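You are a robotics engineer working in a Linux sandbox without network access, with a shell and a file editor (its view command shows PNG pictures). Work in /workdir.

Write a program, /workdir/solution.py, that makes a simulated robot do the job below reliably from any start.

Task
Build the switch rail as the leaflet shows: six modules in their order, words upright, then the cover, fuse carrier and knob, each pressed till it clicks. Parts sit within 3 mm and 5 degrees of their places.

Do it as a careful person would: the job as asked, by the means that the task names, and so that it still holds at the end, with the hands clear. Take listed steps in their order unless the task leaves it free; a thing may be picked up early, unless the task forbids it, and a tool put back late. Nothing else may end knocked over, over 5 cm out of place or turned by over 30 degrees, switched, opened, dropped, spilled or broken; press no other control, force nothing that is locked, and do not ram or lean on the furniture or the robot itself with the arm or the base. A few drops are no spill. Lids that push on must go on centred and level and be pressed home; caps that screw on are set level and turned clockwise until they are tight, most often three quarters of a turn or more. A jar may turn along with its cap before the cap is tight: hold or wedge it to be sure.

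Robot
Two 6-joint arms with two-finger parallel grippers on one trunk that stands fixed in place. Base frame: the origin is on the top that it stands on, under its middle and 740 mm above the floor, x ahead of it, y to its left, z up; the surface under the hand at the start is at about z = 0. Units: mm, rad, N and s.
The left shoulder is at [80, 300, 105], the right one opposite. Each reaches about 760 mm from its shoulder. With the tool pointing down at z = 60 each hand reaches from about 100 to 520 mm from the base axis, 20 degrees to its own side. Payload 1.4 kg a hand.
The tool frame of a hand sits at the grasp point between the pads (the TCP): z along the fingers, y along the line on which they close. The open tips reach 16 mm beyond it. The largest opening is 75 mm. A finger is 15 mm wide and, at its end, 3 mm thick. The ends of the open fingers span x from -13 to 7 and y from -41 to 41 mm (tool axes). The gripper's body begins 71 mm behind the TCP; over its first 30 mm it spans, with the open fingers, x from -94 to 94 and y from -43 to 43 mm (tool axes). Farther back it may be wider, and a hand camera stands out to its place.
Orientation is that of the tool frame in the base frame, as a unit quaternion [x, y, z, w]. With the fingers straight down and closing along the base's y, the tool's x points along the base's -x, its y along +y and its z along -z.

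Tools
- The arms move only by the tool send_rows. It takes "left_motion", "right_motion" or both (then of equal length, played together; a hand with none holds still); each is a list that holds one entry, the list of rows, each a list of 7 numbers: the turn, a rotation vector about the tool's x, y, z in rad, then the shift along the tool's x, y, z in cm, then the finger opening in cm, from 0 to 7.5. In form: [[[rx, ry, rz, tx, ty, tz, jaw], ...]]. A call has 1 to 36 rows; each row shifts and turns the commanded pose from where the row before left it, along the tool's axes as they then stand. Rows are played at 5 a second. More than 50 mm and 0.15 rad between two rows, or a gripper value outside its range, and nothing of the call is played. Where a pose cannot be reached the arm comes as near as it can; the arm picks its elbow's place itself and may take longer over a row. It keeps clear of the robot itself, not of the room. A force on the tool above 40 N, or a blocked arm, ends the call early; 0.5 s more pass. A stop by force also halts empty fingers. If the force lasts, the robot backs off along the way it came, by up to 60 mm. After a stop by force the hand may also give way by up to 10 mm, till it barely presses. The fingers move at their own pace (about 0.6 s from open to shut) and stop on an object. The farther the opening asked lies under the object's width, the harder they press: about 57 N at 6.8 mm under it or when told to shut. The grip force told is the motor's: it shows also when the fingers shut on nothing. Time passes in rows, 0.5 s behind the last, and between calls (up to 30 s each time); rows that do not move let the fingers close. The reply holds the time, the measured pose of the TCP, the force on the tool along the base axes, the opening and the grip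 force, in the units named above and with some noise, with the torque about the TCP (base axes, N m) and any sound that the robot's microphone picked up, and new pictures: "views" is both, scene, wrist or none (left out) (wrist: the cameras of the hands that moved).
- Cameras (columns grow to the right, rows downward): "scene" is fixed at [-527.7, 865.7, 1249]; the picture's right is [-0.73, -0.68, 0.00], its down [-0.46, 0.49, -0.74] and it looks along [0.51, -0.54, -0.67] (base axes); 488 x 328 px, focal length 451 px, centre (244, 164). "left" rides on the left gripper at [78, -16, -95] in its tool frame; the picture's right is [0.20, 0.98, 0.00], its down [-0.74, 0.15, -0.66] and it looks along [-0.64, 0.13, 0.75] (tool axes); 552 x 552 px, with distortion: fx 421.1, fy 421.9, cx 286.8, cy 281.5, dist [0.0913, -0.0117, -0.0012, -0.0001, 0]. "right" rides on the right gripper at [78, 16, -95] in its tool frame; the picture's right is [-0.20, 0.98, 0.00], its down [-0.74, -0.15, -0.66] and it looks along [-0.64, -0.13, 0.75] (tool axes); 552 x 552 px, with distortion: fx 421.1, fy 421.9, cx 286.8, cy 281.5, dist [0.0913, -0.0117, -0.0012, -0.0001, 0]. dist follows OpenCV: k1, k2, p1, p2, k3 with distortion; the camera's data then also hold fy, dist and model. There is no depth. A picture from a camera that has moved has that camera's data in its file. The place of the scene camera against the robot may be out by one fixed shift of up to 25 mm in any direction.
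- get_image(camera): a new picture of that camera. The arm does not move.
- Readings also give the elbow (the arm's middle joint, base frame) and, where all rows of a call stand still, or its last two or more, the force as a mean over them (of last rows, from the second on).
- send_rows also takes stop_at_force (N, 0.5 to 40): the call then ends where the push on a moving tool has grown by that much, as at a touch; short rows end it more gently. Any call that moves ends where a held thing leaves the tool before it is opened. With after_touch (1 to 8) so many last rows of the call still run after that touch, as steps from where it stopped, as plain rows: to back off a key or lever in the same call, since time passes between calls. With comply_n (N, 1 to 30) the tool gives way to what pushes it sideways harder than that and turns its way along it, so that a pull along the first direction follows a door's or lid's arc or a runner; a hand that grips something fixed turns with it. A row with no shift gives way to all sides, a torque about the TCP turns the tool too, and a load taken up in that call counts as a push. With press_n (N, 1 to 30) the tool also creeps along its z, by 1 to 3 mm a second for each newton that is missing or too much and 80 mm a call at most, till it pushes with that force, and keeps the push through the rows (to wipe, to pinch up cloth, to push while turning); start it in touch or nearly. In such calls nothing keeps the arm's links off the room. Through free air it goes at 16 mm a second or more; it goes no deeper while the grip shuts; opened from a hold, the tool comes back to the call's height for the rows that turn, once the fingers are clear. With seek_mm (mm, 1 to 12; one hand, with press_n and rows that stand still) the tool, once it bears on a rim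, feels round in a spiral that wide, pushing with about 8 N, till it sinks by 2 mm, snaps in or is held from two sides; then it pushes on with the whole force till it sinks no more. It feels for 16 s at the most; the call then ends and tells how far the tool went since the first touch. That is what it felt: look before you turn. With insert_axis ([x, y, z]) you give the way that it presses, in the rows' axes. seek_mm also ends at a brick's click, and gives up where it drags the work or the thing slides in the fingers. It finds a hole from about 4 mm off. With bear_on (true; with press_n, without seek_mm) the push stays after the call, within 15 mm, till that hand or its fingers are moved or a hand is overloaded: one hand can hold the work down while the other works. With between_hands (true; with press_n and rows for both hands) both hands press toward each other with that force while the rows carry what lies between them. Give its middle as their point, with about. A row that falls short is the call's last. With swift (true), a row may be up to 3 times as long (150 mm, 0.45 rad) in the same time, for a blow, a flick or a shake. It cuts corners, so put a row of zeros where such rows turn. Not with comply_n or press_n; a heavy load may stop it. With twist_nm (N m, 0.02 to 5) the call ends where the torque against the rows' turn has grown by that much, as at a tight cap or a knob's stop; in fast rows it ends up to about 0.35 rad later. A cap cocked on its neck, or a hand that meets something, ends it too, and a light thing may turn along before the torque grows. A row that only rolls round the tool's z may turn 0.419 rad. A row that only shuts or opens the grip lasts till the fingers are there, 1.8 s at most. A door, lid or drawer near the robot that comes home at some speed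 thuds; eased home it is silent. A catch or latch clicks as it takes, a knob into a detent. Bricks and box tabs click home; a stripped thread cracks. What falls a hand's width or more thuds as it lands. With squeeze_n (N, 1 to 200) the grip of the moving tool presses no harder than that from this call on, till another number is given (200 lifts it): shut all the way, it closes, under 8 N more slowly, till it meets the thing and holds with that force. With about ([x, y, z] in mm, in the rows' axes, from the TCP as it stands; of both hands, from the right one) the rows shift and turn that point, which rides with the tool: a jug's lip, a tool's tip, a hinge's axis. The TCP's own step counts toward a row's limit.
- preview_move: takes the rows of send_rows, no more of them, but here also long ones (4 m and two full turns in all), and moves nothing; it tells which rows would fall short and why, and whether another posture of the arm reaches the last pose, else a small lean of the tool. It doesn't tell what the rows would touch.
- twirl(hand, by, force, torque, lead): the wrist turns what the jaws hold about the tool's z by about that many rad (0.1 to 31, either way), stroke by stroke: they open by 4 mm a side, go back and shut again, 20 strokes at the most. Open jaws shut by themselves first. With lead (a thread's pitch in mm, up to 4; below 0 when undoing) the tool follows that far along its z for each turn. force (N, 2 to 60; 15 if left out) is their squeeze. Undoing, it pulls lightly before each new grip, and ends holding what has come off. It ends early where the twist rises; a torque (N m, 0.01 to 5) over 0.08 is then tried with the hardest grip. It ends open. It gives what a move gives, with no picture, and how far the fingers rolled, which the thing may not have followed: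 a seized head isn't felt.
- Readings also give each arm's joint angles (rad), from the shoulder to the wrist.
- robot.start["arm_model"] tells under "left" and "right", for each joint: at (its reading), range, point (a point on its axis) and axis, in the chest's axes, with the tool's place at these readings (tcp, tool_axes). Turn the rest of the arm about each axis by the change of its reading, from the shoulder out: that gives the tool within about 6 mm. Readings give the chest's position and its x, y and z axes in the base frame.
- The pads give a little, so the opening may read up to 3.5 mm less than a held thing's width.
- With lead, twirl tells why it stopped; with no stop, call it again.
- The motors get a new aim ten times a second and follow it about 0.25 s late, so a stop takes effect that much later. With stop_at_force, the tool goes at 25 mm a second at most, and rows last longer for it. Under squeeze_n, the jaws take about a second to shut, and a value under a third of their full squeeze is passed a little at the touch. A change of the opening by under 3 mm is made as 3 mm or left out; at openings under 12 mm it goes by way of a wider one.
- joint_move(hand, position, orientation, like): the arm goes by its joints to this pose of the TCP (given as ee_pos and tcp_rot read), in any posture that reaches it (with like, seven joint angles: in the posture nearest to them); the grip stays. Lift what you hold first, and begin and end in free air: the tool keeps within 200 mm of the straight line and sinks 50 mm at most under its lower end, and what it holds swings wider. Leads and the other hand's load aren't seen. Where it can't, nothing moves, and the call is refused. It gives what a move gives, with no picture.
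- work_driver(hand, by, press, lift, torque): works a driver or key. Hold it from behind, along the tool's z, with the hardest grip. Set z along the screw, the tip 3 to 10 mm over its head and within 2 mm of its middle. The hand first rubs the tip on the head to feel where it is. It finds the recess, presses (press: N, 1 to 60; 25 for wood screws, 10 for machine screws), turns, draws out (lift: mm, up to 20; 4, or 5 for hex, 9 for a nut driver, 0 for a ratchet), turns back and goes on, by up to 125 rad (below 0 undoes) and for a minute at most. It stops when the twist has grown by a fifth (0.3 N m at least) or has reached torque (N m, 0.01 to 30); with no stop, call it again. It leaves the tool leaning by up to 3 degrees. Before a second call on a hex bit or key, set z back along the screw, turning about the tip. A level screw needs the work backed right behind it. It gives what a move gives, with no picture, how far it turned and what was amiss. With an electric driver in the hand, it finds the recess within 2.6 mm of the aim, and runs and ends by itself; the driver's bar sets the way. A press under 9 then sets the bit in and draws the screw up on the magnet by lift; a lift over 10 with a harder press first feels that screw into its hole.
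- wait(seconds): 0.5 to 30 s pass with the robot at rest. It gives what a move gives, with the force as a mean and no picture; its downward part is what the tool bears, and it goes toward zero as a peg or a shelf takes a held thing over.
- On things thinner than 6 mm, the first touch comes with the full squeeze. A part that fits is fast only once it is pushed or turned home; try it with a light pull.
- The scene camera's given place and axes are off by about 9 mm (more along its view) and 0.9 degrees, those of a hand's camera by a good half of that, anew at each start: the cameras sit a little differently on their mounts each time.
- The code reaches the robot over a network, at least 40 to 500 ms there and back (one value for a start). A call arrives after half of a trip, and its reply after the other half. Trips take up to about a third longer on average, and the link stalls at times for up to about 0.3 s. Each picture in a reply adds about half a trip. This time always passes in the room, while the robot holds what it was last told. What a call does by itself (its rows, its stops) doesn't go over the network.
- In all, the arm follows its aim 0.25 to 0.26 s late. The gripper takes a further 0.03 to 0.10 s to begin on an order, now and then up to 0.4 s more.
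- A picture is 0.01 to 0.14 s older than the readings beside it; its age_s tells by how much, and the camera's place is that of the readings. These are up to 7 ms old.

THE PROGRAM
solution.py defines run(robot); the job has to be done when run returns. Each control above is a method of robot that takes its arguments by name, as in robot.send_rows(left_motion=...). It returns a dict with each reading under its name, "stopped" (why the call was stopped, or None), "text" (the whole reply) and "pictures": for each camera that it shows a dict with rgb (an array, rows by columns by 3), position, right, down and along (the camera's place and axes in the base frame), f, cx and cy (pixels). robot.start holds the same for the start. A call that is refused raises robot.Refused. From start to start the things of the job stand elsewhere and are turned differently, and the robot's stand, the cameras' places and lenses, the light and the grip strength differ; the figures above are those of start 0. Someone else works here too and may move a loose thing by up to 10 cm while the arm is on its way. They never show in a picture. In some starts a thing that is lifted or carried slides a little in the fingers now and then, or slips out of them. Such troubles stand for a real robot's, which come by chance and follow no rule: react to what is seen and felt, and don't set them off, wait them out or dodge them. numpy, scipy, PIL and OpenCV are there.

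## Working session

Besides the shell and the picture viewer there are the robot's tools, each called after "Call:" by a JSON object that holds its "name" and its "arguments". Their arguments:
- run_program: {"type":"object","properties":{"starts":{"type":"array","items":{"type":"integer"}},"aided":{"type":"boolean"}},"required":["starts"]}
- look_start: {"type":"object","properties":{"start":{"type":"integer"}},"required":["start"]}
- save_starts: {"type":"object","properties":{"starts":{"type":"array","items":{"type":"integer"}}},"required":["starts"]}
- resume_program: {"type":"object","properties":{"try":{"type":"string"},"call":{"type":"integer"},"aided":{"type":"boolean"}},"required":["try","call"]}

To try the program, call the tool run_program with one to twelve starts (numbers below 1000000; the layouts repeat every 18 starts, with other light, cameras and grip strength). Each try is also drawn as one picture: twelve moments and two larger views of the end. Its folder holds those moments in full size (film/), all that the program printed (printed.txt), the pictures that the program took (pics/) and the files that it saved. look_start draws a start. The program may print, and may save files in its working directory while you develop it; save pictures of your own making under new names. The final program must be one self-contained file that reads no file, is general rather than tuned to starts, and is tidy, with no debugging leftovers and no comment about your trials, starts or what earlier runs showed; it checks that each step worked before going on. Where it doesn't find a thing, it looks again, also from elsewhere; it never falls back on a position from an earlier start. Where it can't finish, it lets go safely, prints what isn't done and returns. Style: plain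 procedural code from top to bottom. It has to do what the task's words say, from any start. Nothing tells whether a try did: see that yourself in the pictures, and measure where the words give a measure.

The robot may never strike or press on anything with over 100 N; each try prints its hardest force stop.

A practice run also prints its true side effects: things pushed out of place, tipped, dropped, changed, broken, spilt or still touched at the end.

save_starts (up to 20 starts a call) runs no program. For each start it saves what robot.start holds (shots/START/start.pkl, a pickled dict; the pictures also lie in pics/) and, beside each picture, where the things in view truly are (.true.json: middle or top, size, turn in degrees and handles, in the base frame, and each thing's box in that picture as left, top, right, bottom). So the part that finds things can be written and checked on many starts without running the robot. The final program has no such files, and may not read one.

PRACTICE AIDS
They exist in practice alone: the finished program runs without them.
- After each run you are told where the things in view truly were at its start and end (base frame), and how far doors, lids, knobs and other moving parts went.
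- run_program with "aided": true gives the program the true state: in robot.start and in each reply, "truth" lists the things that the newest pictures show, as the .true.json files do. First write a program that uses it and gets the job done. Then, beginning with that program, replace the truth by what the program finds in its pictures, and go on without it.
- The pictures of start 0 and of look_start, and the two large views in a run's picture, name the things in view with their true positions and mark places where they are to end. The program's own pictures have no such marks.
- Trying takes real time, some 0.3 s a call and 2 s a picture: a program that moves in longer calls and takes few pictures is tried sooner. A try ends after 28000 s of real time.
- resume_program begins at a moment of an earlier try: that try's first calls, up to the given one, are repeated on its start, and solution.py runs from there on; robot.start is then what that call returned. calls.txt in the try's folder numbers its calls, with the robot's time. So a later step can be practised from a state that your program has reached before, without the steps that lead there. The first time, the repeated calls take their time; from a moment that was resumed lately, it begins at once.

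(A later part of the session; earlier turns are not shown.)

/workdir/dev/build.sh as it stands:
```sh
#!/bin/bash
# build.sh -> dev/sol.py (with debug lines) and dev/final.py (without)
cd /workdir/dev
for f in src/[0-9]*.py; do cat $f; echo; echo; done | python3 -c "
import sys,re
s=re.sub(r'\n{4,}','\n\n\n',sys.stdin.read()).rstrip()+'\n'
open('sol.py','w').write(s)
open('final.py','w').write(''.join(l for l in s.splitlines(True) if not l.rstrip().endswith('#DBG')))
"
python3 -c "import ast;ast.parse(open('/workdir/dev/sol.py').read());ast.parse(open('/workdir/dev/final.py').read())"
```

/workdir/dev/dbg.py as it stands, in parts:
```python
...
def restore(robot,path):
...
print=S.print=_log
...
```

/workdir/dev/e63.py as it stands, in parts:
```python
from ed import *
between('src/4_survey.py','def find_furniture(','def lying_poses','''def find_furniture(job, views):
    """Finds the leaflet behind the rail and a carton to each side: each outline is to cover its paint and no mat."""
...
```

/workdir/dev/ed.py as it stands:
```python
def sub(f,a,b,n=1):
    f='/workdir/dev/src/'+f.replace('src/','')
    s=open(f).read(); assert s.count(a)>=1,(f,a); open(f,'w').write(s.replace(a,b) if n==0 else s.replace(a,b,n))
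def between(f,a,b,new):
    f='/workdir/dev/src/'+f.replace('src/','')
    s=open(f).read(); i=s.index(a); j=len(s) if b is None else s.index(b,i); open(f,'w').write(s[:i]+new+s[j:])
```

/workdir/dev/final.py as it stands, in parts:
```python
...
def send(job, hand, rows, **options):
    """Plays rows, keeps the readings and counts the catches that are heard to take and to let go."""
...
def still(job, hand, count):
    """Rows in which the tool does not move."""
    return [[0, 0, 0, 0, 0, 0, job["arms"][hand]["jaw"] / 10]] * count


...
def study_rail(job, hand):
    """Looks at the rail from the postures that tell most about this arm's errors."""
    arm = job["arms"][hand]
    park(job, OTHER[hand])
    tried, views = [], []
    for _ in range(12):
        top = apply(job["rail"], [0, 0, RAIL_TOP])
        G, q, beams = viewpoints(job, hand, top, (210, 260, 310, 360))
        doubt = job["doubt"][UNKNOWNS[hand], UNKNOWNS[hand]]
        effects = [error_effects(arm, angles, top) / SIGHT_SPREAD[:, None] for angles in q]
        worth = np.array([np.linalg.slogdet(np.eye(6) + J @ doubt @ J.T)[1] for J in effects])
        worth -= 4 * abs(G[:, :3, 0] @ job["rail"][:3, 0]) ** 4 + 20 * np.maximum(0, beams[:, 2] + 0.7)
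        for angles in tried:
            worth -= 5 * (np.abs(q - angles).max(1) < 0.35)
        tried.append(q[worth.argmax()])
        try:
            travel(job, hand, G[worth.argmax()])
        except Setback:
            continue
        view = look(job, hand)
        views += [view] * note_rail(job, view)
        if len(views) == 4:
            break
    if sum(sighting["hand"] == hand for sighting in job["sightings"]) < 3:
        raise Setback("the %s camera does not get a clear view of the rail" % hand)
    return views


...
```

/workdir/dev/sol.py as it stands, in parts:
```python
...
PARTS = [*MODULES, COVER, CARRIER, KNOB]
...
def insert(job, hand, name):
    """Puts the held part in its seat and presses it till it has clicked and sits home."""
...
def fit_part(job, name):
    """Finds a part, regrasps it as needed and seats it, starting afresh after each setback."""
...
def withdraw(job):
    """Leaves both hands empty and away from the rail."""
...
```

```bash
cd /workdir; for d in 050_start116 050_start123 038_start57 029_start36; do echo "=== $d"; grep -B14 -A14 " pop " runs/$d/log.txt | cut -c1-190; done
```

```text
=== 050_start116
PLAN cover right 58 72 tilt 0 [ 349.12 -300.02] -> seat c0.0
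132 t1035 r cover track sure=0.98 shown=0.99 moved=[-0.7 0.0 -3.3 -0.3 0.5 -0.1]
133 t1036 r cover track sure=0.98 shown=1 moved=[0.2 0.4 0.1 -0.1 0.0 0.1]
134 t1039 r cover track sure=0.93 shown=0.92 moved=[-0.1 0.3 -0.0 -0.2 -0.1 -0.0]
    closed 57.1 [-0.41  0.04 -0.18  0.35 -0.54  0.18]
135 t1048 r cover load edges=0.82 e0=0.71 e1=0.82 paints=0.96 moved=[-0.5 -0.1 -1.5 -0.1 -0.1 -0.1] w=57.10
136 t1050 r cover steady edges=0.88 moved=[0.0 -0.0 0.0 -0.0 0.0 0.0] w=57.10
137 t1050 r rail rail ag=0.88 moved=[-0.8 -0.8 0.8 -0.0 -0.3 0.2] part=[-2.4 1.6 35.5 0.3 -0.3 179.6]
138 t1051 r cover steady edges=0.86 moved=[-0.0 0.0 0.0 0.0 0.0 0.0] w=57.10
    probe [0. 0.] [ 0.9  -0.63  0.58] [-0.12, 0.47, 0.77]
    slid [ 0.83 -0.81 -0.92]
    t1062 snap  [1.7, 4.3, 19.3]
    pressed 20 [302.4  -41.34  58.  ] [1.7, 4.3, 19.3]
    down [-0.73  1.07 -3.19  0.51  0.67  0.02]
    t1064 pop  [-0.5, -1.3, 0.0]
    t1066 snap  [0.1, 0.0, -1.3]
139 t1066 r rail rail ag=0.89 moved=[-1.0 0.1 1.8 -0.3 -0.2 0.2] part=[0.9 0.2 -0.9 0.3 -0.0 180.0]
140 t1066 r cover seat edges=0.88 off=[-0.0 0.1 -0.6 -0.0 0.1 -0.0]
checkpoint c6 t 1065.8 cpu 183 wall 1167
PLAN fuse carrier right 27 41 tilt 30 [ 136.23 -394.03] -> (array([125.,  90.]), np.float64(1.0)) c2.5
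141 t1076 r fuse c track sure=1.00 shown=1 moved=[2.0 0.0 1.8 0.0 0.1 0.3]
142 t1079 r fuse c track sure=0.93 shown=1 moved=[0.5 -0.2 -0.3 0.0 -0.2 0.2]
    closed 26.0 [-0.5  -0.6   0.57  0.45 -0.01 -0.6 ]
143 t1089 r fuse c load edges=0.99 e0=0.99 e1=0.99 paints=0.98 moved=[-0.1 -0.0 -0.1 0.0 0.0 -0.1] w=26.00
    t1093 None stopped in row 3 (right hand): the force on the tool changed by as much as was asked; the commanded pose now l [0.2, -0.1, -1.1]
    put [-2.87  0.94  3.49  0.38  1.23 -0.59] [0.2, -0.1, -1.1]
144 t1096 r fuse c track sure=1.00 shown=1 moved=[1.9 -1.5 3.8 0.1 0.0 -0.4]
PLAN fuse carrier left 27 41 tilt 0 [124.04  89.46] -> seat c0.4
145 t1111 l fuse c track sure=0.98 shown=1 moved=[-1.0 -3.8 0.5 -0.0 0.3 -0.2]
=== 050_start123
PLAN cover right 58 65 tilt 0 [385.3  -57.65] -> seat c4.6
115 t883 r cover track sure=0.97 shown=1 moved=[-0.8 -0.9 -0.4 0.1 0.3 0.4]
116 t885 r cover track sure=0.96 shown=0.98 moved=[0.2 -0.4 -0.1 -0.0 0.1 -0.0]
117 t890 r cover track sure=0.95 shown=0.83 moved=[1.0 -0.4 0.7 0.3 -0.1 -0.3]
    closed 57.1 [ 0.19 -0.63 -0.73 -0.09 -0.45  0.37]
118 t897 r cover load edges=0.83 e0=0.83 e1=0.85 paints=0.95 moved=[0.4 -0.1 0.2 -0.0 -0.0 0.0] w=57.10
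119 t899 r cover steady edges=0.85 moved=[0.0 -0.0 0.0 -0.0 -0.0 -0.0] w=57.10
120 t899 r rail rail ag=0.85 moved=[-1.9 -0.9 2.8 -0.3 -1.1 0.2] part=[-2.1 2.6 33.8 0.7 1.3 179.1]
121 t901 r cover steady edges=0.87 moved=[0.0 0.0 0.0 -0.0 -0.0 0.0] w=57.10
    probe [0. 0.] [-0.13 -1.78  1.65] [0.06, 0.11, 0.22]
    slid [ 0.05 -1.58 -2.14]
    t910 snap  [1.8, 3.3, 18.5]
    pressed 20 [302.88 -40.79  59.69] [1.8, 3.3, 18.5]
    down [-0.13  2.   -4.57  0.8   0.83 -0.01]
    t913 pop  [-0.6, -0.5, 0.0]
    t915 snap  [-0.1, 0.5, -1.0]
122 t915 r rail rail ag=0.96 moved=[-1.0 0.3 1.6 -0.1 0.1 0.2] part=[1.3 -0.7 1.2 0.4 1.9 -180.0]
123 t915 r cover seat edges=0.91 off=[0.0 0.0 -0.7 -0.0 0.2 -0.0]
checkpoint c6 t 914.7 cpu 158 wall 1062
PLAN fuse carrier left 27 41 tilt 0 [217.69 -68.3 ] -> seat c2.6
124 t930 l fuse c track sure=0.96 shown=1 moved=[2.0 3.9 1.3 0.0 -0.1 -0.1]
125 t931 l fuse c track sure=0.97 shown=1 moved=[0.2 -0.0 0.3 -0.1 0.1 0.1]
126 t935 l fuse c track sure=0.99 shown=1 moved=[-0.7 -0.4 -0.3 -0.1 0.6 -0.2]
    closed 26.1 [-0.13 -0.92 -0.22  0.15  0.05 -0.1 ]
127 t944 l fuse c load edges=1.00 e0=1.00 e1=0.77 paints=0.97 moved=[-0.7 0.0 -0.5 0.0 0.0 -0.0] w=25.90
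128 t946 l fuse c steady edges=0.82 moved=[-0.0 0.0 -0.0 0.0 -0.0 0.0] w=25.90
129 t946 l rail rail ag=0.83 moved=[-2.1 0.2 -0.6 -0.3 0.7 -0.4] part=[1.9 1.8 40.5 -0.0 1.5 -179.7]
130 t948 l fuse c steady edges=0.69 moved=[-0.0 0.0 -0.0 -0.0 0.0 0.0] w=25.90
131 t948 l rail rail ag=0.76 moved=[-1.2 -0.0 -0.2 -0.3 0.5 -0.1] part=[-1.0 -0.7 12.0 0.2 -0.1 179.7]
=== 038_start57
128 t915 l cover track sure=0.92 shown=0.83 moved=[-1.6 1.5 -1.0 -0.5 0.1 -0.2]
129 t917 l cover track sure=0.91 shown=0.82 moved=[1.1 1.7 0.7 -0.0 -0.0 0.2]
130 t919 l cover track sure=0.91 shown=0.83 moved=[-0.0 -0.1 -0.2 0.0 -0.0 0.0]
131 t923 l cover track sure=0.85 shown=0.64 moved=[-0.6 -1.0 -0.3 0.1 0.0 -0.1]
    closed 56.9 [-0.12 -0.71  0.88  0.28 -0.01  0.1 ]
132 t935 l cover load edges=0.87 e0=0.68 e1=0.87 paints=0.96 moved=[-0.2 0.3 0.3 0.6 0.6 0.3] w=56.90
133 t938 l cover steady edges=0.84 moved=[0.0 0.0 -0.0 0.0 -0.0 0.0] w=56.90
134 t938 l rail rail ag=0.85 moved=[-0.3 1.4 1.0 -0.4 0.0 -0.3] part=[1.6 0.3 36.3 -0.1 0.8 -179.2]
135 t939 l cover steady edges=0.80 moved=[-0.0 -0.0 -0.0 0.0 -0.0 -0.0] w=56.90
    probe [0. 0.] [-1.41  0.12  1.88] [0.35, -0.43, 0.35]
    slid [-1.09  0.23 -0.12]
    t950 snap  [1.1, -2.3, 19.1]
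    pressed 20 [301.24  61.25  61.56] [1.1, -2.3, 19.1]
    down [ 1.24 -0.26 -2.62  0.6  -0.5  -0.18]
    t954 pop  [0.9, -0.4, 0.5]
    t956 snap  [0.6, 0.4, -1.0]
136 t956 l rail rail ag=0.98 moved=[0.1 0.7 0.3 -0.9 0.5 0.2] part=[-0.7 -0.3 0.7 0.8 -0.8 179.5]
137 t956 l cover seat edges=0.76 off=[-0.0 -0.1 -0.6 0.0 0.1 -0.3]
checkpoint c6 t 956.0 cpu 161 wall 1207
PLAN fuse carrier left 27 41 tilt 0 [206.58  55.14] -> seat c0.4
138 t960 l fuse c track sure=0.95 shown=1 moved=[0.3 0.3 1.0 -0.7 0.6 -0.1]
139 t963 l fuse c track sure=0.98 shown=1 moved=[0.2 0.2 -0.2 0.2 -0.1 0.1]
    closed 26.0 [-0.46  0.2   0.21  0.27 -0.42 -0.34]
140 t970 l fuse c load edges=0.99 e0=0.99 e1=0.99 paints=0.95 moved=[-1.0 0.0 -0.7 0.0 0.0 -0.0] w=26.00
    t972 None stopped in row 4 (left hand): the held thing left the tool; the commanded pose is now the measured one [-1.7, 0.6, -1.5]
Trying again: the left hand was stopped on its way to the seat.
checkpoint sb1 t 971.7 cpu 162 wall 1219
    SLIP fuse carrier at [289.01 138.55 111.29] after 7.8 s
141 t997 r fuse c spot sure=0.87 shown=1 at=[106.9 157.4 8.1] label=fuse carrier
=== 029_start36
PLAN cover right 58 72 tilt 0 [230.89 104.08] -> seat c0.1
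159 t1028 r cover track sure=0.96 shown=0.37 moved=[2.6 1.6 2.3 0.1 0.4 0.2]
160 t1029 r cover track sure=0.95 shown=0.38 moved=[0.5 -0.4 2.5 0.1 0.4 -0.0]
161 t1032 r cover track sure=0.94 shown=0.36 moved=[-0.3 -0.1 2.4 0.1 0.4 -0.0]
    closed 57.0 [-1.28 -0.09  0.08  0.09 -0.   -0.02]
162 t1039 r cover load edges=0.91 e0=0.91 e1=0.92 paints=0.97 moved=[-0.1 -0.1 -0.3 0.0 -0.0 0.0] w=57.00
163 t1041 r cover steady edges=0.90 moved=[-0.0 -0.0 -0.0 0.0 0.0 -0.0] w=57.00
164 t1041 r rail rail ag=0.85 moved=[-0.5 0.2 0.9 -0.1 -0.5 -0.1] part=[-1.1 1.2 36.6 -0.9 -0.1 -0.2]
165 t1042 r cover steady edges=0.89 moved=[0.0 -0.0 -0.0 0.0 0.0 -0.0] w=57.00
    probe [0. 0.] [-0.14  0.47  0.37] [0.25, 0.52, 0.98]
    slid [ 0.06  0.55 -0.83]
    t1052 snap  [1.9, 2.6, 18.0]
    pressed 20 [ 301.14 -142.02   59.34] [1.9, 2.6, 18.0]
    down [-0.13  0.82 -3.3   0.52  0.3   0.19]
    t1053 pop  [-0.1, -0.8, 0.0]
    t1055 snap  [0.0, 0.4, -0.4]
166 t1055 r rail rail ag=0.97 moved=[-0.0 0.8 -0.4 0.3 0.6 -0.1] part=[0.7 -0.3 1.3 1.1 -0.3 0.0]
167 t1055 r cover seat edges=0.83 off=[0.0 0.0 0.2 0.0 -0.2 0.2]
checkpoint c6 t 1054.6 cpu 190 wall 1028
PLAN fuse carrier right 27 41 tilt 0 [ 465.35 -366.97] -> seat c0.3
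168 t1062 r fuse c track sure=0.98 shown=1.00 moved=[-1.5 -1.4 -2.7 -0.1 -0.0 -0.8]
169 t1063 r fuse c track sure=0.98 shown=1.00 moved=[0.2 -0.2 -2.1 -0.3 -0.1 -0.0]
170 t1067 r fuse c track sure=0.98 shown=1.00 moved=[0.1 -0.5 -2.2 -0.2 0.1 -0.0]
    closed 25.9 [-0.14 -0.3   0.92  0.21  0.28 -0.18]
171 t1075 r fuse c load edges=1.00 e0=1.00 e1=0.84 paints=0.98 moved=[-0.2 -0.1 -0.1 -0.0 0.0 0.0] w=25.90
172 t1076 r fuse c steady edges=1.00 moved=[-0.0 -0.0 -0.0 0.0 -0.0 -0.0] w=25.90
173 t1076 r rail rail ag=0.82 moved=[-1.0 0.7 0.5 0.0 0.3 0.1] part=[-1.1 1.0 38.8 0.6 0.3 0.3]
174 t1078 r fuse c steady edges=0.99 moved=[0.0 -0.0 0.0 0.0 0.0 0.0] w=25.90
175 t1078 r rail rail ag=0.90 moved=[0.1 0.2 -0.0 -0.1 0.4 -0.0] part=[1.4 -2.8 14.0 -0.1 -0.0 0.1]
```

```bash
cd /workdir; grep -B12 -A12 "met something" runs/050_start117/log.txt | cut -c1-200; echo ......; grep -B12 -A8 "does not get there" runs/050_start116/log.txt | cut -c1-250; grep "checkpoint c5" runs/050_start123/log.txt runs/050_start116/log.txt; grep -n "press_n" dev/src/*.py | cut -c1-170
```

```text
    probe [0. 0.] [ 0.09 -0.02 14.21] [0.43, 0.81, 2.22]
    slid [-0.24 -0.28  8.58]
    t667 snap  [0.4, 4.0, 22.9]
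    pressed 20 [303.8  -89.59  57.83] [0.4, 4.0, 22.9]
    down [ 0.75  0.12 -1.34  0.18 -0.04  0.04]
 94 t671 r rail rail ag=0.84 moved=[0.1 -0.8 0.5 0.4 0.7 0.0] part=[-0.2 0.0 -0.3 0.1 0.1 0.1]
 95 t671 r yellow seat edges=0.79 off=[-0.0 0.0 0.2 -0.0 0.0 0.0]
checkpoint c4 t 670.9 cpu 135 wall 840
PLAN grey dimmer module right 46 53 tilt 0 [ 219.97 -102.61] -> (array([ 305.  , -247.46]), np.float64(0.0)) c3.9
 96 t681 r grey d track sure=0.82 shown=1 moved=[4.8 0.7 0.5 0.4 0.2 -0.2]
 97 t682 r grey d track sure=0.79 shown=1 moved=[-0.1 0.2 -0.1 -0.0 0.1 0.1]
    t686 None stopped in row 3 (right hand): the force on the tool changed by as much as was asked; the commanded pose now l [-0.5, -0.8, -0.5]
Trying again: the right hand met something.
checkpoint sb1 t 685.6 cpu 142 wall 861
PLAN grey dimmer module right 46 53 tilt 30 [ 224.69 -101.69] -> (array([ 290.  , -307.46]), np.float64(0.0)) c6.8
 98 t706 r grey d track sure=0.70 shown=1 moved=[-1.0 0.1 0.8 -0.4 -0.6 0.1]
 99 t709 r grey d track sure=0.69 shown=1 moved=[0.3 0.4 -0.6 0.0 0.1 -0.1]
    closed 45.0 [ 0.18 -0.17 -0.52  0.16  0.14  0.23]
100 t718 r grey d load edges=0.90 e0=0.90 e1=0.89 paints=0.87 moved=[-0.2 -0.0 -0.1 0.0 0.0 0.0] w=45.00
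    t723 None stopped in row 3 (right hand): the force on the tool changed by as much as was asked; the commanded pose now l [-0.2, 0.2, -0.4]
    put [-0.47 -0.75 -1.01 -0.14  0.08  0.32] [-0.2, 0.2, -0.4]
101 t726 r grey d track sure=0.88 shown=1 moved=[-0.9 1.8 -1.1 -1.1 1.0 -0.1]
PLAN grey dimmer module right 46 60 tilt 37 [ 288.73 -306.42] -> (array([ 350., -315.]), np.float64(1.0)) c0.6
102 t735 r grey d track sure=0.76 shown=1 moved=[-1.2 0.9 -0.9 -0.5 0.6 -0.1]
103 t738 r grey d track sure=0.83 shown=1 moved=[1.2 -0.8 -0.5 -0.1 0.1 0.0]
......
    pressed 20 [301.8    8.21  57.78] [-0.3, -3.0, 17.4]
    down [-2.75  1.38 -1.87  0.71  0.3  -0.07]
 47 t491 l rail rail ag=0.95 moved=[-1.4 0.1 0.5 0.0 0.4 -0.2] part=[1.3 -0.3 0.2 0.0 -0.1 -0.1]
 48 t491 l red ov seat edges=0.73 off=[-0.0 -0.0 0.5 0.1 -0.0 -0.0]
checkpoint c1 t 491.1 cpu 98 wall 630
PLAN blue fridge module left 46 60 tilt 7 [148.76 213.96] -> (array([220.51, 193.57]), np.float64(0.0)) c5.1
 49 t501 l blue f track sure=0.77 shown=1 moved=[-2.7 -3.7 2.5 -0.8 0.7 -0.1]
    SHORT ["left hand out of reach, approached as far as the arm can: row 3 (row 3: the arm would meet the robot's body; short by 12.0 mm and 0.0 rad)"] [ 1.35 -0.32  2.46  1.07  1.66 -0.75]
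    SHORT ["left hand out of reach, approached as far as the arm can: row 1 (row 1: the arm would meet the robot's body; short by 13.0 mm and 0.0 rad)"] [ 1.35 -0.32  2.46  1.07  1.66 -0.75]
    SHORT ["left hand out of reach, approached as far as the arm can: row 1 (row 1: the arm would meet the robot's body; short by 6.0 mm and 0.0 rad)"] [ 1.35 -0.32  2.46  1.07  1.66 -0.75]
    SHORT ["left hand out of reach, approached as far as the arm can: row 1 (row 1: the arm would meet the robot's body; short by 6.0 mm and 0.0 rad)"] [ 1.35 -0.32  2.46  1.07  1.66 -0.75]
    UNSETTLED [  0.55  -0.37 -12.03  -0.37   0.16  -0.14] [ 1.35 -0.32  2.46  1.07  1.66 -0.75] (array([ 1.34, -0.31,  2.5 ,  1.01,  1.65, -0.76]), np.float64(0.5294958444245368)) [0.1, -0.1, 0.4]
Trying again: the left hand does not get there.
checkpoint sb1 t 505.9 cpu 103 wall 644
PLAN blue fridge module left 38.3 52.3 tilt 31 [146.11 210.22] -> (array([115.51, 106.43]), np.float64(0.0)) c3.2
 50 t519 l blue f track sure=0.91 shown=1 moved=[-1.0 1.4 2.5 -0.8 1.1 0.3]
 51 t522 l blue f track sure=0.90 shown=1 moved=[0.2 -0.7 -0.6 0.0 0.3 -0.1]
    closed 38.1 [-0.52  0.44 -0.74 -0.19 -0.35  0.11]
 52 t529 l blue f load edges=0.94 e0=0.83 e1=0.94 paints=0.97 moved=[0.9 0.3 0.2 -0.6 0.2 0.2] w=38.10
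    t534 None stopped in row 3 (left hand): the force on the tool changed by as much as was asked; the commanded pose now li [-0.7, 0.6, 0.2]
    put [-2.08 -2.57  2.28 -1.03  0.92  0.38] [-0.7, 0.6, 0.2]
runs/050_start123/log.txt:checkpoint c5 t 875.5 cpu 151 wall 1019
runs/050_start116/log.txt:checkpoint c5 t 994.6 cpu 174 wall 1095
dev/src/6_handling.py:131:        send(job, hand, still(job, hand, 5), press_n=3)
dev/src/7_fitting.py:31:        send(job, hand, still(job, hand, 6), press_n=5)
dev/src/7_fitting.py:34:            send(job, hand, still(job, hand, 8), press_n=12 if name == CARRIER else 8)
dev/src/7_fitting.py:76:            send(job, hand, still(job, hand, 10), press_n=force)
dev/src/7_fitting.py:104:    send(job, hand, still(job, hand, 12), press_n=5)
dev/src/7_fitting.py:132:    send(job, hand, still(job, hand, 4), press_n=3)
```

```bash
cd /workdir/dev; cp -r src src_bak_ctx9; sed -n 120,150p src/7_fitting.py; python3 - <<'E'
from ed import *
sub('7_fitting.py','''    send(job, hand, still(job, hand, 4), press_n=3)
''','''    for force in (11, 5):  # Eased off at once, the hand would overshoot and pull at the catch.
        send(job, hand, still(job, hand, 5), press_n=force)
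''')
E
./build.sh; grep -n "Eased" final.py; grep -n "^[0-9]* 875.5\|^[0-9]* 87[4-6]" ../runs/050_start123/calls.txt; grep -n "^[0-9]* 99[3-5]" ../runs/050_start116/calls.txt; cat src/9_run.py | grep -n DBG
```

```text
    """Puts the held part in its seat and presses it till it has clicked and sits home."""
    load, clicks = job["arms"][hand]["load"], job["clicks"]
    rail, seat = enter(job, hand, name)
    if name in MODULES:
        set_jaw(job, hand, SHOULDERS[name][0])
    press(job, hand, clicks)
    height = (inv(rail) @ tool_now(job, hand) @ load["pose"] - seat)[2, 3]
    print("    down", offset(seat, inv(rail) @ tool_now(job, hand) @ load["pose"]) * [1, 1, 1, 57, 57, 57])  #DBG
    if job["clicks"] <= clicks and name not in MODULES:
        if name == COVER and height < 2:
            reverse_cover(job, hand)
        raise Setback("the %s does not click" % name)
    send(job, hand, still(job, hand, 4), press_n=3)
    let_go(job, hand, job["rail"] @ shift(z=max(0, height + 3)) @ seat)
    job["dropped"].add(name)
    seen = see_in_seat(job, hand, name, rail, seat)
    for _ in range(3):
        if job["clicks"] <= clicks and seen is not None:
            height = press_on_top(job, hand, name, rail @ seat, load["grasp"]["pose"], clicks)
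            seen = see_in_seat(job, hand, name, rail, seat)
    clicked, felt_home, seen_home = job["clicks"] > clicks, height < 2, seen is not None and seen < 1.5
    if np.count_nonzero([clicked, felt_home, seen_home]) < 2:
        raise Setback("the %s has not gone home" % name)
    del job["loose"][name]
    job["seated"].append(name)
    job["dropped"].discard(name)
2009:    for force in (11, 5):  # Eased off at once, the hand would overshoot and pull at the catch.
425:425 874.1 s send_rows
426:426 875.5 s send_rows
427:427 875.6 s get_image
456:456 993.2 s send_rows
457:457 994.6 s send_rows
458:458 994.8 s get_image
24:            print("PLAN", taken, hand, grasp["width"], grasp["opening"], "tilt %.0f" % (np.arccos(-(job["loose"][taken] @ grasp["pose"])[2, 2]) / DEG), job["loose"][taken][:2, 3], "->", "seat" if target is None else (target[:2, 3], target[2, 2].round()), "c%.1f" % job["dbg1"])  #DBG
36:            on_setback(job, why)  #DBG
63:        checkpoint(job, "survey")  #DBG
66:            checkpoint(job, "c%d" % PARTS.index(name))  #DBG
```

```bash
cd /workdir; cat > solution.py <<'E'
import sys,os; sys.path.insert(0,'/workdir/dev')
from dbg import *
def run(robot):
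    s=os.getcwd().split('start')[-1]
    job=restore(robot,'050_start%s/c5'%s)
    for name in S.PARTS[6:]:
        S.fit_part(job,name)
    S.withdraw(job)
    print('== clicks',job['clicks'],job['seated'])
E
python3 -c "import ast;ast.parse(open('solution.py').read())"
```

```text
(no output)
```

Call:
{"name": "resume_program", "arguments": {"try": "050_start123", "call": 426}}

```text
start 123: the program ran to its end; ended at 1148 s after 157 calls; force stops 0; side effects: none; picture: runs/051_start123/film.png
truly, at the start (base frame, mm): white fuse module middle [468.0, -205.0, 17.0], turned -151.0 degrees; red oven module middle [402.0, -228.0, 14.0], turned -87.0 degrees; blue fridge module middle [392.0, 181.0, 14.0], turned -175.0 degrees; green washer module middle [191.0, -180.0, 14.0], turned -3.0 degrees; yellow hood module middle [328.0, 255.0, 14.0], turned 70.0 degrees; grey dimmer module middle [480.0, 72.0, 14.0], turned 141.0 degrees; switch rail cover middle [383.0, -59.0, 4.0], turned -90.0 degrees; black fuse carrier middle [217.0, -63.0, 10.0], turned -14.0 degrees; dimmer knob middle [470.0, -28.0, 9.0], turned -133.0 degrees; rail housing carton middle [515.0, 460.0, 30.0], turned -92.0 degrees; rail module carton middle [515.0, -540.0, 30.0], turned -88.0 degrees; switch rail leaflet middle [624.0, -40.0, 133.0], turned -90.0 degrees
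truly, at the end (base frame, mm): red oven module middle [300.0, 6.0, 40.0], turned -90.0 degrees; blue fridge module middle [300.0, -25.0, 40.0], turned -90.0 degrees; green washer module middle [300.0, -56.0, 40.0], turned -90.0 degrees; yellow hood module middle [300.0, -87.0, 40.0], turned -90.0 degrees; switch rail cover middle [300.0, -40.0, 48.0], turned -90.0 degrees; black fuse carrier middle [300.0, 38.0, 55.0], turned -90.0 degrees; dimmer knob middle [300.0, -117.0, 62.0], turned 54.0 degrees; rail housing carton middle [515.0, 460.0, 30.0], turned -92.0 degrees; rail module carton middle [515.0, -540.0, 30.0], turned -88.0 degrees
== clicks 9 ['white fuse module', 'red oven module', 'blue fridge module', 'green washer module', 'yellow hood module', 'grey dimmer module', 'cover', 'fuse carrier', 'knob']
```

Call:
{"name": "resume_program", "arguments": {"try": "050_start116", "call": 457}}

```text
start 116: the program ran to its end; ended at 1209 s after 119 calls; force stops 0; side effects: none; picture: runs/052_start116/film.png
truly, at the start (base frame, mm): white fuse module middle [464.0, -266.0, 17.0], turned 96.0 degrees; red oven module middle [192.0, -40.0, 14.0], turned 158.0 degrees; blue fridge module middle [137.0, 196.0, 14.0], turned 60.0 degrees; green washer module middle [390.0, -216.0, 14.0], turned 140.0 degrees; yellow hood module middle [419.0, 198.0, 14.0], turned 156.0 degrees; grey dimmer module middle [478.0, 35.0, 14.0], turned 133.0 degrees; switch rail cover middle [371.0, -17.0, 4.0], turned 91.0 degrees; black fuse carrier middle [141.0, -392.0, 10.0], turned -14.0 degrees; dimmer knob middle [239.0, 77.0, 9.0], turned -51.0 degrees; rail housing carton middle [515.0, 460.0, 30.0], turned -92.0 degrees; rail module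 carton middle [515.0, -540.0, 30.0], turned -88.0 degrees; switch rail leaflet middle [624.0, -40.0, 133.0], turned -90.0 degrees
truly, at the end (base frame, mm): white fuse module middle [300.0, 38.0, 37.0], turned 90.0 degrees; red oven module middle [300.0, 7.0, 40.0], turned -90.0 degrees; blue fridge module middle [300.0, -25.0, 40.0], turned -90.0 degrees; green washer module middle [300.0, -56.0, 40.0], turned -90.0 degrees; yellow hood module middle [300.0, -87.0, 40.0], turned -90.0 degrees; grey dimmer module middle [300.0, -118.0, 43.0], turned -90.0 degrees; switch rail cover middle [300.0, -40.0, 48.0], turned 90.0 degrees; black fuse carrier middle [300.0, 38.0, 55.0], turned -90.0 degrees; dimmer knob middle [300.0, -118.0, 62.0], turned -91.0 degrees; rail housing carton middle [515.0, 460.0, 30.0], turned -92.0 degrees; rail module carton middle [515.0, -540.0, 30.0], turned -88.0 degrees
== clicks 9 ['white fuse module', 'red oven module', 'blue fridge module', 'green washer module', 'yellow hood module', 'grey dimmer module', 'cover', 'fuse carrier', 'knob']
```

```bash
cd /workdir; for d in 051_start123 052_start116; do echo "=== $d"; grep -v "track\|steady\|rail rail" runs/$d/log.txt | cut -c1-170 | head -70; done
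```

```text
=== 051_start123
PLAN cover right 58 65 tilt 0 [385.3  -57.65] -> seat c4.6
    closed 57.1 [ 0.65 -0.75 -0.21  0.09 -0.4   0.35]
  4 t896 r cover load edges=0.85 e0=0.85 e1=0.84 paints=0.97 moved=[0.4 -0.0 0.2 -0.0 -0.0 0.0] w=57.10
    probe [0. 0.] [ 0.13 -1.06  5.12] [0.64, 1.03, 1.68]
    slid [ 0.41 -0.83 -1.97]
    t909 snap  [2.1, 2.6, 18.9]
    pressed 20 [302.29 -39.7   60.05] [2.1, 2.6, 18.9]
    down [-0.76  1.09 -4.82  0.66  0.76  0.22]
    t914 pop  [-1.5, -0.7, -0.3]
    t915 snap  [-0.3, 0.0, -1.4]
  9 t915 r cover seat edges=0.92 off=[0.0 0.1 -0.7 -0.0 0.2 -0.0]
PLAN fuse carrier left 27 41 tilt 0 [217.69 -68.3 ] -> seat c2.6
    closed 25.9 [ 0.31  0.08  0.03 -0.33 -0.13  0.16]
 14 t947 l fuse c load edges=0.98 e0=0.98 e1=0.73 paints=0.97 moved=[-0.0 0.0 0.1 0.0 -0.0 -0.0] w=25.90
    probe [0. 0.] [0.19 1.71 8.03] [1.34, -1.54, 4.8]
    slid [0.66 2.03 7.24]
    probe [0. 0.] [1.08 0.75 7.83] [0.77, -1.28, 4.21]
    slid [1.9  1.05 6.86]
    probe [0. 0.] [1.06 0.66 7.34] [0.63, -1.02, 5.23]
    slid [1.25 1.16 7.14]
    probe [0. 0.] [0.44 0.25 7.74] [1.26, -1.35, 4.94]
    slid [0.79 0.61 7.14]
    probe [-0.25  0.  ] [-1.   -0.19  7.61] [0.0, -0.18, 4.02]
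    slid [-0.71  0.33  6.92]
    probe [ 0.   -0.25] [0.03 0.75 7.93] [1.25, -1.47, 5.23]
    slid [0.95 0.88 7.24]
 19 t997 l fuse c load edges=0.98 e0=0.98 e1=0.73 paints=0.97 moved=[-0.1 0.0 0.1 0.0 0.0 -0.0] w=25.90
    probe [0. 0.] [-0.07 -0.29  6.63] [0.1, -0.72, 3.99]
    slid [ 0.08 -0.57  3.93]
    t1011 snap  [0.2, -3.5, 20.8]
    pressed 20 [302.89  37.49  70.02] [0.2, -3.5, 20.8]
    down [-0.19  0.62 -1.67  0.24 -0.14 -0.3 ]
 25 t1018 l fuse c seat edges=0.78 off=[0.0 -0.1 -0.4 0.1 -0.0 -0.0]
PLAN knob right 27 41 tilt 0 [471.59 -28.11] -> seat c2.4
Trying again: the knob is not where it was.
checkpoint sb1 t 1030.9 cpu 14 wall 664
 27 t1049 l knob spot sure=0.91 shown=1 at=[492.4 19.4 0.0] label=knob
 28 t1051 l knob stock sure=0.91 shown=1 moved=[-0.1 2.3 0.4 0.0 -0.7 0.0]
PLAN knob right 27 41 tilt 30 [492.21  21.68] -> (array([ 425., -240.]), np.float64(1.0)) c0.2
    closed 26.6 [-1.13 -0.02 -0.33  0.09 -0.03 -0.13]
 32 t1089 r knob load edges=0.88 e0=0.88 e1=0.86 paints=0.84 moved=[0.2 -0.1 0.2 0.0 -0.0 -0.0] w=26.60
    t1093 None stopped in row 3 (right hand): the force on the tool changed by as much as was asked; the commanded pose now l [-0.2, -0.7, 0.9]
    put [-0.26  1.63 -2.98  0.37  0.    0.12] [-0.2, -0.7, 0.9]
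PLAN knob right 27 41 tilt 0 [ 422.77 -241.18] -> seat c0.0
    closed 26.2 [ 0.4  -0.54 -0.56  0.01  0.07  0.01]
 38 t1123 r knob load edges=0.97 e0=0.97 e1=0.97 paints=0.71 moved=[0.1 0.0 0.3 0.0 0.0 -0.0] w=26.20
    probe [0. 0.] [-0.59  0.28  3.47] [-0.04, 0.06, 0.38]
    slid [-0.06 -0.76  1.08]
    t1136 snap  [0.7, -3.8, 17.2]
    pressed 20 [ 302.03 -117.49   72.8 ] [0.7, -3.8, 17.2]
    down [-0.76 -0.27 -0.97  0.35  0.69  0.12]
 44 t1142 r knob seat edges=0.68 off=[-0.1 -0.0 -0.8 0.0 0.0 -0.0]
== clicks 9 ['white fuse module', 'red oven module', 'blue fridge module', 'green washer module', 'yellow hood module', 'grey dimmer module', 'cover', 'fuse carrier', 'kn
=== 052_start116
PLAN cover right 5 19 tilt 10 [373.42 -16.24] -> (array([ 350., -300.]), np.float64(1.0)) c1.0
    closed 4.5 [ 0.21  0.55 -0.78  0.05 -0.09 -0.58]
  4 t1017 r cover load edges=0.85 e0=0.63 e1=0.85 paints=0.99 moved=[0.4 -0.2 -0.1 0.6 -0.2 -0.3] w=4.50
    t1022 None stopped in row 3 (right hand): the force on the tool changed by as much as was asked; the commanded pose now l [-0.5, 0.4, 0.6]
    put [ 0.68  0.13 -3.62  0.15  0.07 -0.16] [-0.5, 0.4, 0.6]
PLAN cover right 58 72 tilt 0 [ 350.64 -300.32] -> seat c0.0
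    closed 57.1 [ 0.06  0.08 -0.53  0.21  0.1   0.19]
  9 t1048 r cover load edges=0.73 e0=0.73 e1=0.79 paints=0.98 moved=[0.5 0.0 0.4 -0.0 0.0 0.0] w=57.10
    probe [0. 0.] [-0.07 -1.49  0.06] [0.27, 0.41, 0.44]
    slid [-0.01 -1.69 -1.14]
    t1062 snap  [0.4, 1.7, 16.9]
    pressed 20 [302.43 -40.01  59.26] [0.4, 1.7, 16.9]
    down [-0.29  1.76 -3.92  0.48  0.76  0.18]
 14 t1068 r cover seat edges=0.89 off=[0.0 0.0 -0.7 -0.0 0.1 0.1]
PLAN fuse carrier right 27 41 tilt 30 [ 136.23 -394.03] -> (array([125.,  90.]), np.float64(1.0)) c2.5
    closed 26.0 [-0.46  0.34 -0.84 -0.25 -0.12  0.23]
 17 t1094 r fuse c load edges=0.98 e0=0.98 e1=1.00 paints=0.98 moved=[0.4 0.0 0.3 -0.0 -0.0 0.0] w=26.00
    t1098 None stopped in row 3 (right hand): the force on the tool changed by as much as was asked; the commanded pose now l [-0.6, -0.9, 0.8]
    put [-2.96  1.02  4.07  0.08  1.63 -0.58] [-0.6, -0.9, 0.8]
PLAN fuse carrier left 27 41 tilt 0 [124.7   89.71] -> seat c0.4
    closed 25.8 [ 0.06 -0.18 -0.39  0.28  0.88  0.12]
 22 t1129 l fuse c load edges=0.98 e0=0.98 e1=0.76 paints=0.98 moved=[-0.2 0.0 -0.1 0.0 0.0 -0.0] w=25.80
    probe [0. 0.] [-0.03  0.55  6.08] [1.09, -1.56, 4.18]
    slid [0.17 0.34 3.35]
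    t1142 snap  [1.5, -2.6, 19.2]
    pressed 20 [301.82  38.57  68.56] [1.5, -2.6, 19.2]
    down [-0.59  0.11 -2.66  0.8  -0.14  0.14]
 28 t1149 l fuse c seat edges=0.98 off=[0.0 -0.1 -0.7 0.1 -0.0 -0.0]
PLAN knob right 27 41 tilt 0 [237.34  74.26] -> seat c1.3
    closed 26.3 [ 0.39 -0.27  0.41  0.13  0.26  0.01]
 33 t1181 r knob load edges=0.90 e0=0.90 e1=0.89 paints=0.89 moved=[0.0 0.0 0.2 0.0 -0.0 0.0] w=26.30
    probe [0. 0.] [ 1.44 -0.14  5.37] [0.87, 0.32, 0.75]
    slid [ 2.49 -0.11  1.26]
    t1195 snap  [-1.0, 1.6, 17.4]
    pressed 20 [ 302.48 -118.56   74.02] [-1.0, 1.6, 17.4]
    down [ 1.82  1.35 -0.53  0.98 -0.06  0.04]
 39 t1202 r knob seat edges=0.66 off=[0.0 0.0 -0.0 0.0 0.0 -0.0]
== clicks 9 ['white fuse module', 'red oven module', 'blue fridge module', 'green washer module', 'yellow hood module', 'grey dimmer module', 'cover', 'fuse carrier', 'kn
```

```bash
cd /workdir; awk '$2>905 && $2<918' runs/051_start123/calls.txt; echo; awk '$2>905 && $2<918' runs/050_start123/calls.txt; echo; awk '$2>1058 && $2<1068' runs/050_start116/calls.txt; echo; awk '$2>1058 && $2<1070' runs/052_start116/calls.txt; grep -n -A3 "slid" runs/051_start123/log.txt | head -8
```

```text
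446 906.5 s send_rows
447 909.1 s send_rows
448 910.7 s send_rows
449 912.5 s send_rows
450 913.9 s send_rows
451 915.3 s send_rows
452 915.4 s get_image

447 905.7 s send_rows
448 907.9 s send_rows
449 910.5 s send_rows
450 911.9 s send_rows
451 913.3 s send_rows
452 914.7 s send_rows
453 914.8 s get_image

497 1058.9 s send_rows
498 1061.5 s send_rows
499 1063.0 s send_rows
500 1064.4 s send_rows
501 1065.8 s send_rows
502 1066.0 s get_image

496 1059.3 s send_rows
497 1061.9 s send_rows
498 1063.6 s send_rows
499 1065.2 s send_rows
500 1066.6 s send_rows
501 1068.1 s send_rows
502 1068.2 s get_image
11:    slid [ 0.41 -0.83 -1.97]
12-    t909 snap  [2.1, 2.6, 18.9]
13-    pressed 20 [302.29 -39.7   60.05] [2.1, 2.6, 18.9]
14-    down [-0.76  1.09 -4.82  0.66  0.76  0.22]
--
31:    slid [0.66 2.03 7.24]
32-    probe [0. 0.] [1.08 0.75 7.83] [0.77, -1.28, 4.21]
33:    slid [1.9  1.05 6.86]
```

```bash
cd /workdir/dev; cp src_bak_ctx9/*.py src/; ./build.sh; cp final.py ../solution.py; cd ..; grep -c "DBG\|Eased" solution.py; grep -n "open(\|import\|pickle\|print(" solution.py; python3 -m pyflakes solution.py 2>&1 | head; python3 -c "
import importlib.util,time
t=time.time(); s=importlib.util.spec_from_file_location('s','solution.py'); m=importlib.util.module_from_spec(s); s.loader.exec_module(m); print('ok',time.time()-t)"; grep -n "except Setback as why" -A2 solution.py; md5sum solution.py
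```

```text
0
7:from itertools import islice, product
9:import cv2
10:import numpy as np
11:from scipy.optimize import minimize
12:from scipy.sparse.csgraph import dijkstra
13:from scipy.spatial import cKDTree
14:from scipy.spatial.transform import Rotation
2058:            print("Trying again: %s." % why)
2088:        print("Giving up: %s." % why)
2091:    print("Not fitted: %s." % ", ".join(left) if left else "All nine parts are fitted.")
python3.13: No module named pyflakes
ok 0.8028967380523682
1411:    except Setback as why:
1412-        return None
1413-    wanted *= 1 - 0.6 * shown
--
2057:        except Setback as why:
2058-            print("Trying again: %s." % why)
2059-            if grasp is not None:
4cba33e4bd5dd5044bc57950a2ef54e0  solution.py
```

```bash
cd /workdir/dev; grep -n -A3 "except Setback as why" src/4_survey.py; python3 - <<'E'
import re
p='src/4_survey.py'; s=open(p).read()
s2=re.sub(r'    except Setback as why:\n(        print\(.*#DBG\n)?        return None', '    except Setback:\n        return None', s)
assert s2!=s; open(p,'w').write(s2)
E
./build.sh; python3 - <<'E'
import ast
t=ast.parse(open('final.py').read())
loads={n.id for n in ast.walk(t) if isinstance(n,ast.Name) and isinstance(n.ctx,ast.Load)}
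for f in [n for n in ast.walk(t) if isinstance(n,ast.FunctionDef)]:
    L={n.id for n in ast.walk(f) if isinstance(n,ast.Name) and isinstance(n.ctx,ast.Load)}
    St={n.id for n in ast.walk(f) if isinstance(n,ast.Name) and isinstance(n.ctx,ast.Store)}|{h.name for h in ast.walk(f) if isinstance(h,ast.ExceptHandler) and h.name}|{a.arg for a in f.args.args}
    if St-L-{'_'}: print(f.name,St-L-{'_'})
    if f.name not in loads and f.name!='run': print('unused function',f.name)
for n in t.body:
    if isinstance(n,ast.Assign):
        for x in ast.walk(n):
            if isinstance(x,ast.Name) and isinstance(x.ctx,ast.Store) and x.id not in loads: print('unused const',x.id)
print(max(map(len,open('final.py').read().split('\n'))))
E
cp final.py ../solution.py; cd ..; python3 -c "
import importlib.util
s=importlib.util.spec_from_file_location('s','solution.py'); m=importlib.util.module_from_spec(s); s.loader.exec_module(m); print('ok')"; grep -n "#" solution.py | grep -v "# -----"; md5sum solution.py
```

```text
526:    except Setback as why:
527-        print("    EXPLORE", why)  #DBG
528-        return None
529-    wanted *= 1 - 0.6 * shown
120
ok
108:# Mean and spread of log brightness, greenness and warmth, each against the mat's.
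131:# What each paint looks like on upright faces and on faces that look up.
241:# Where each part belongs in the rail's frame, whose x runs from the orange gland to the far end.
614:TONE_STEP, SCORE_STEP = 1 / 64, 1 / 30  # Tones and scores are kept as whole numbers of these steps.
1491:ACROSS = 1.42  # Swung farther inward than this, an arm comes too near the trunk.
1887:# How far each part sinks from the mouth of its seat; the opening and height at which the tips press on it.
1aae52de22d52bef90f0d5a22c54f05b  solution.py
```

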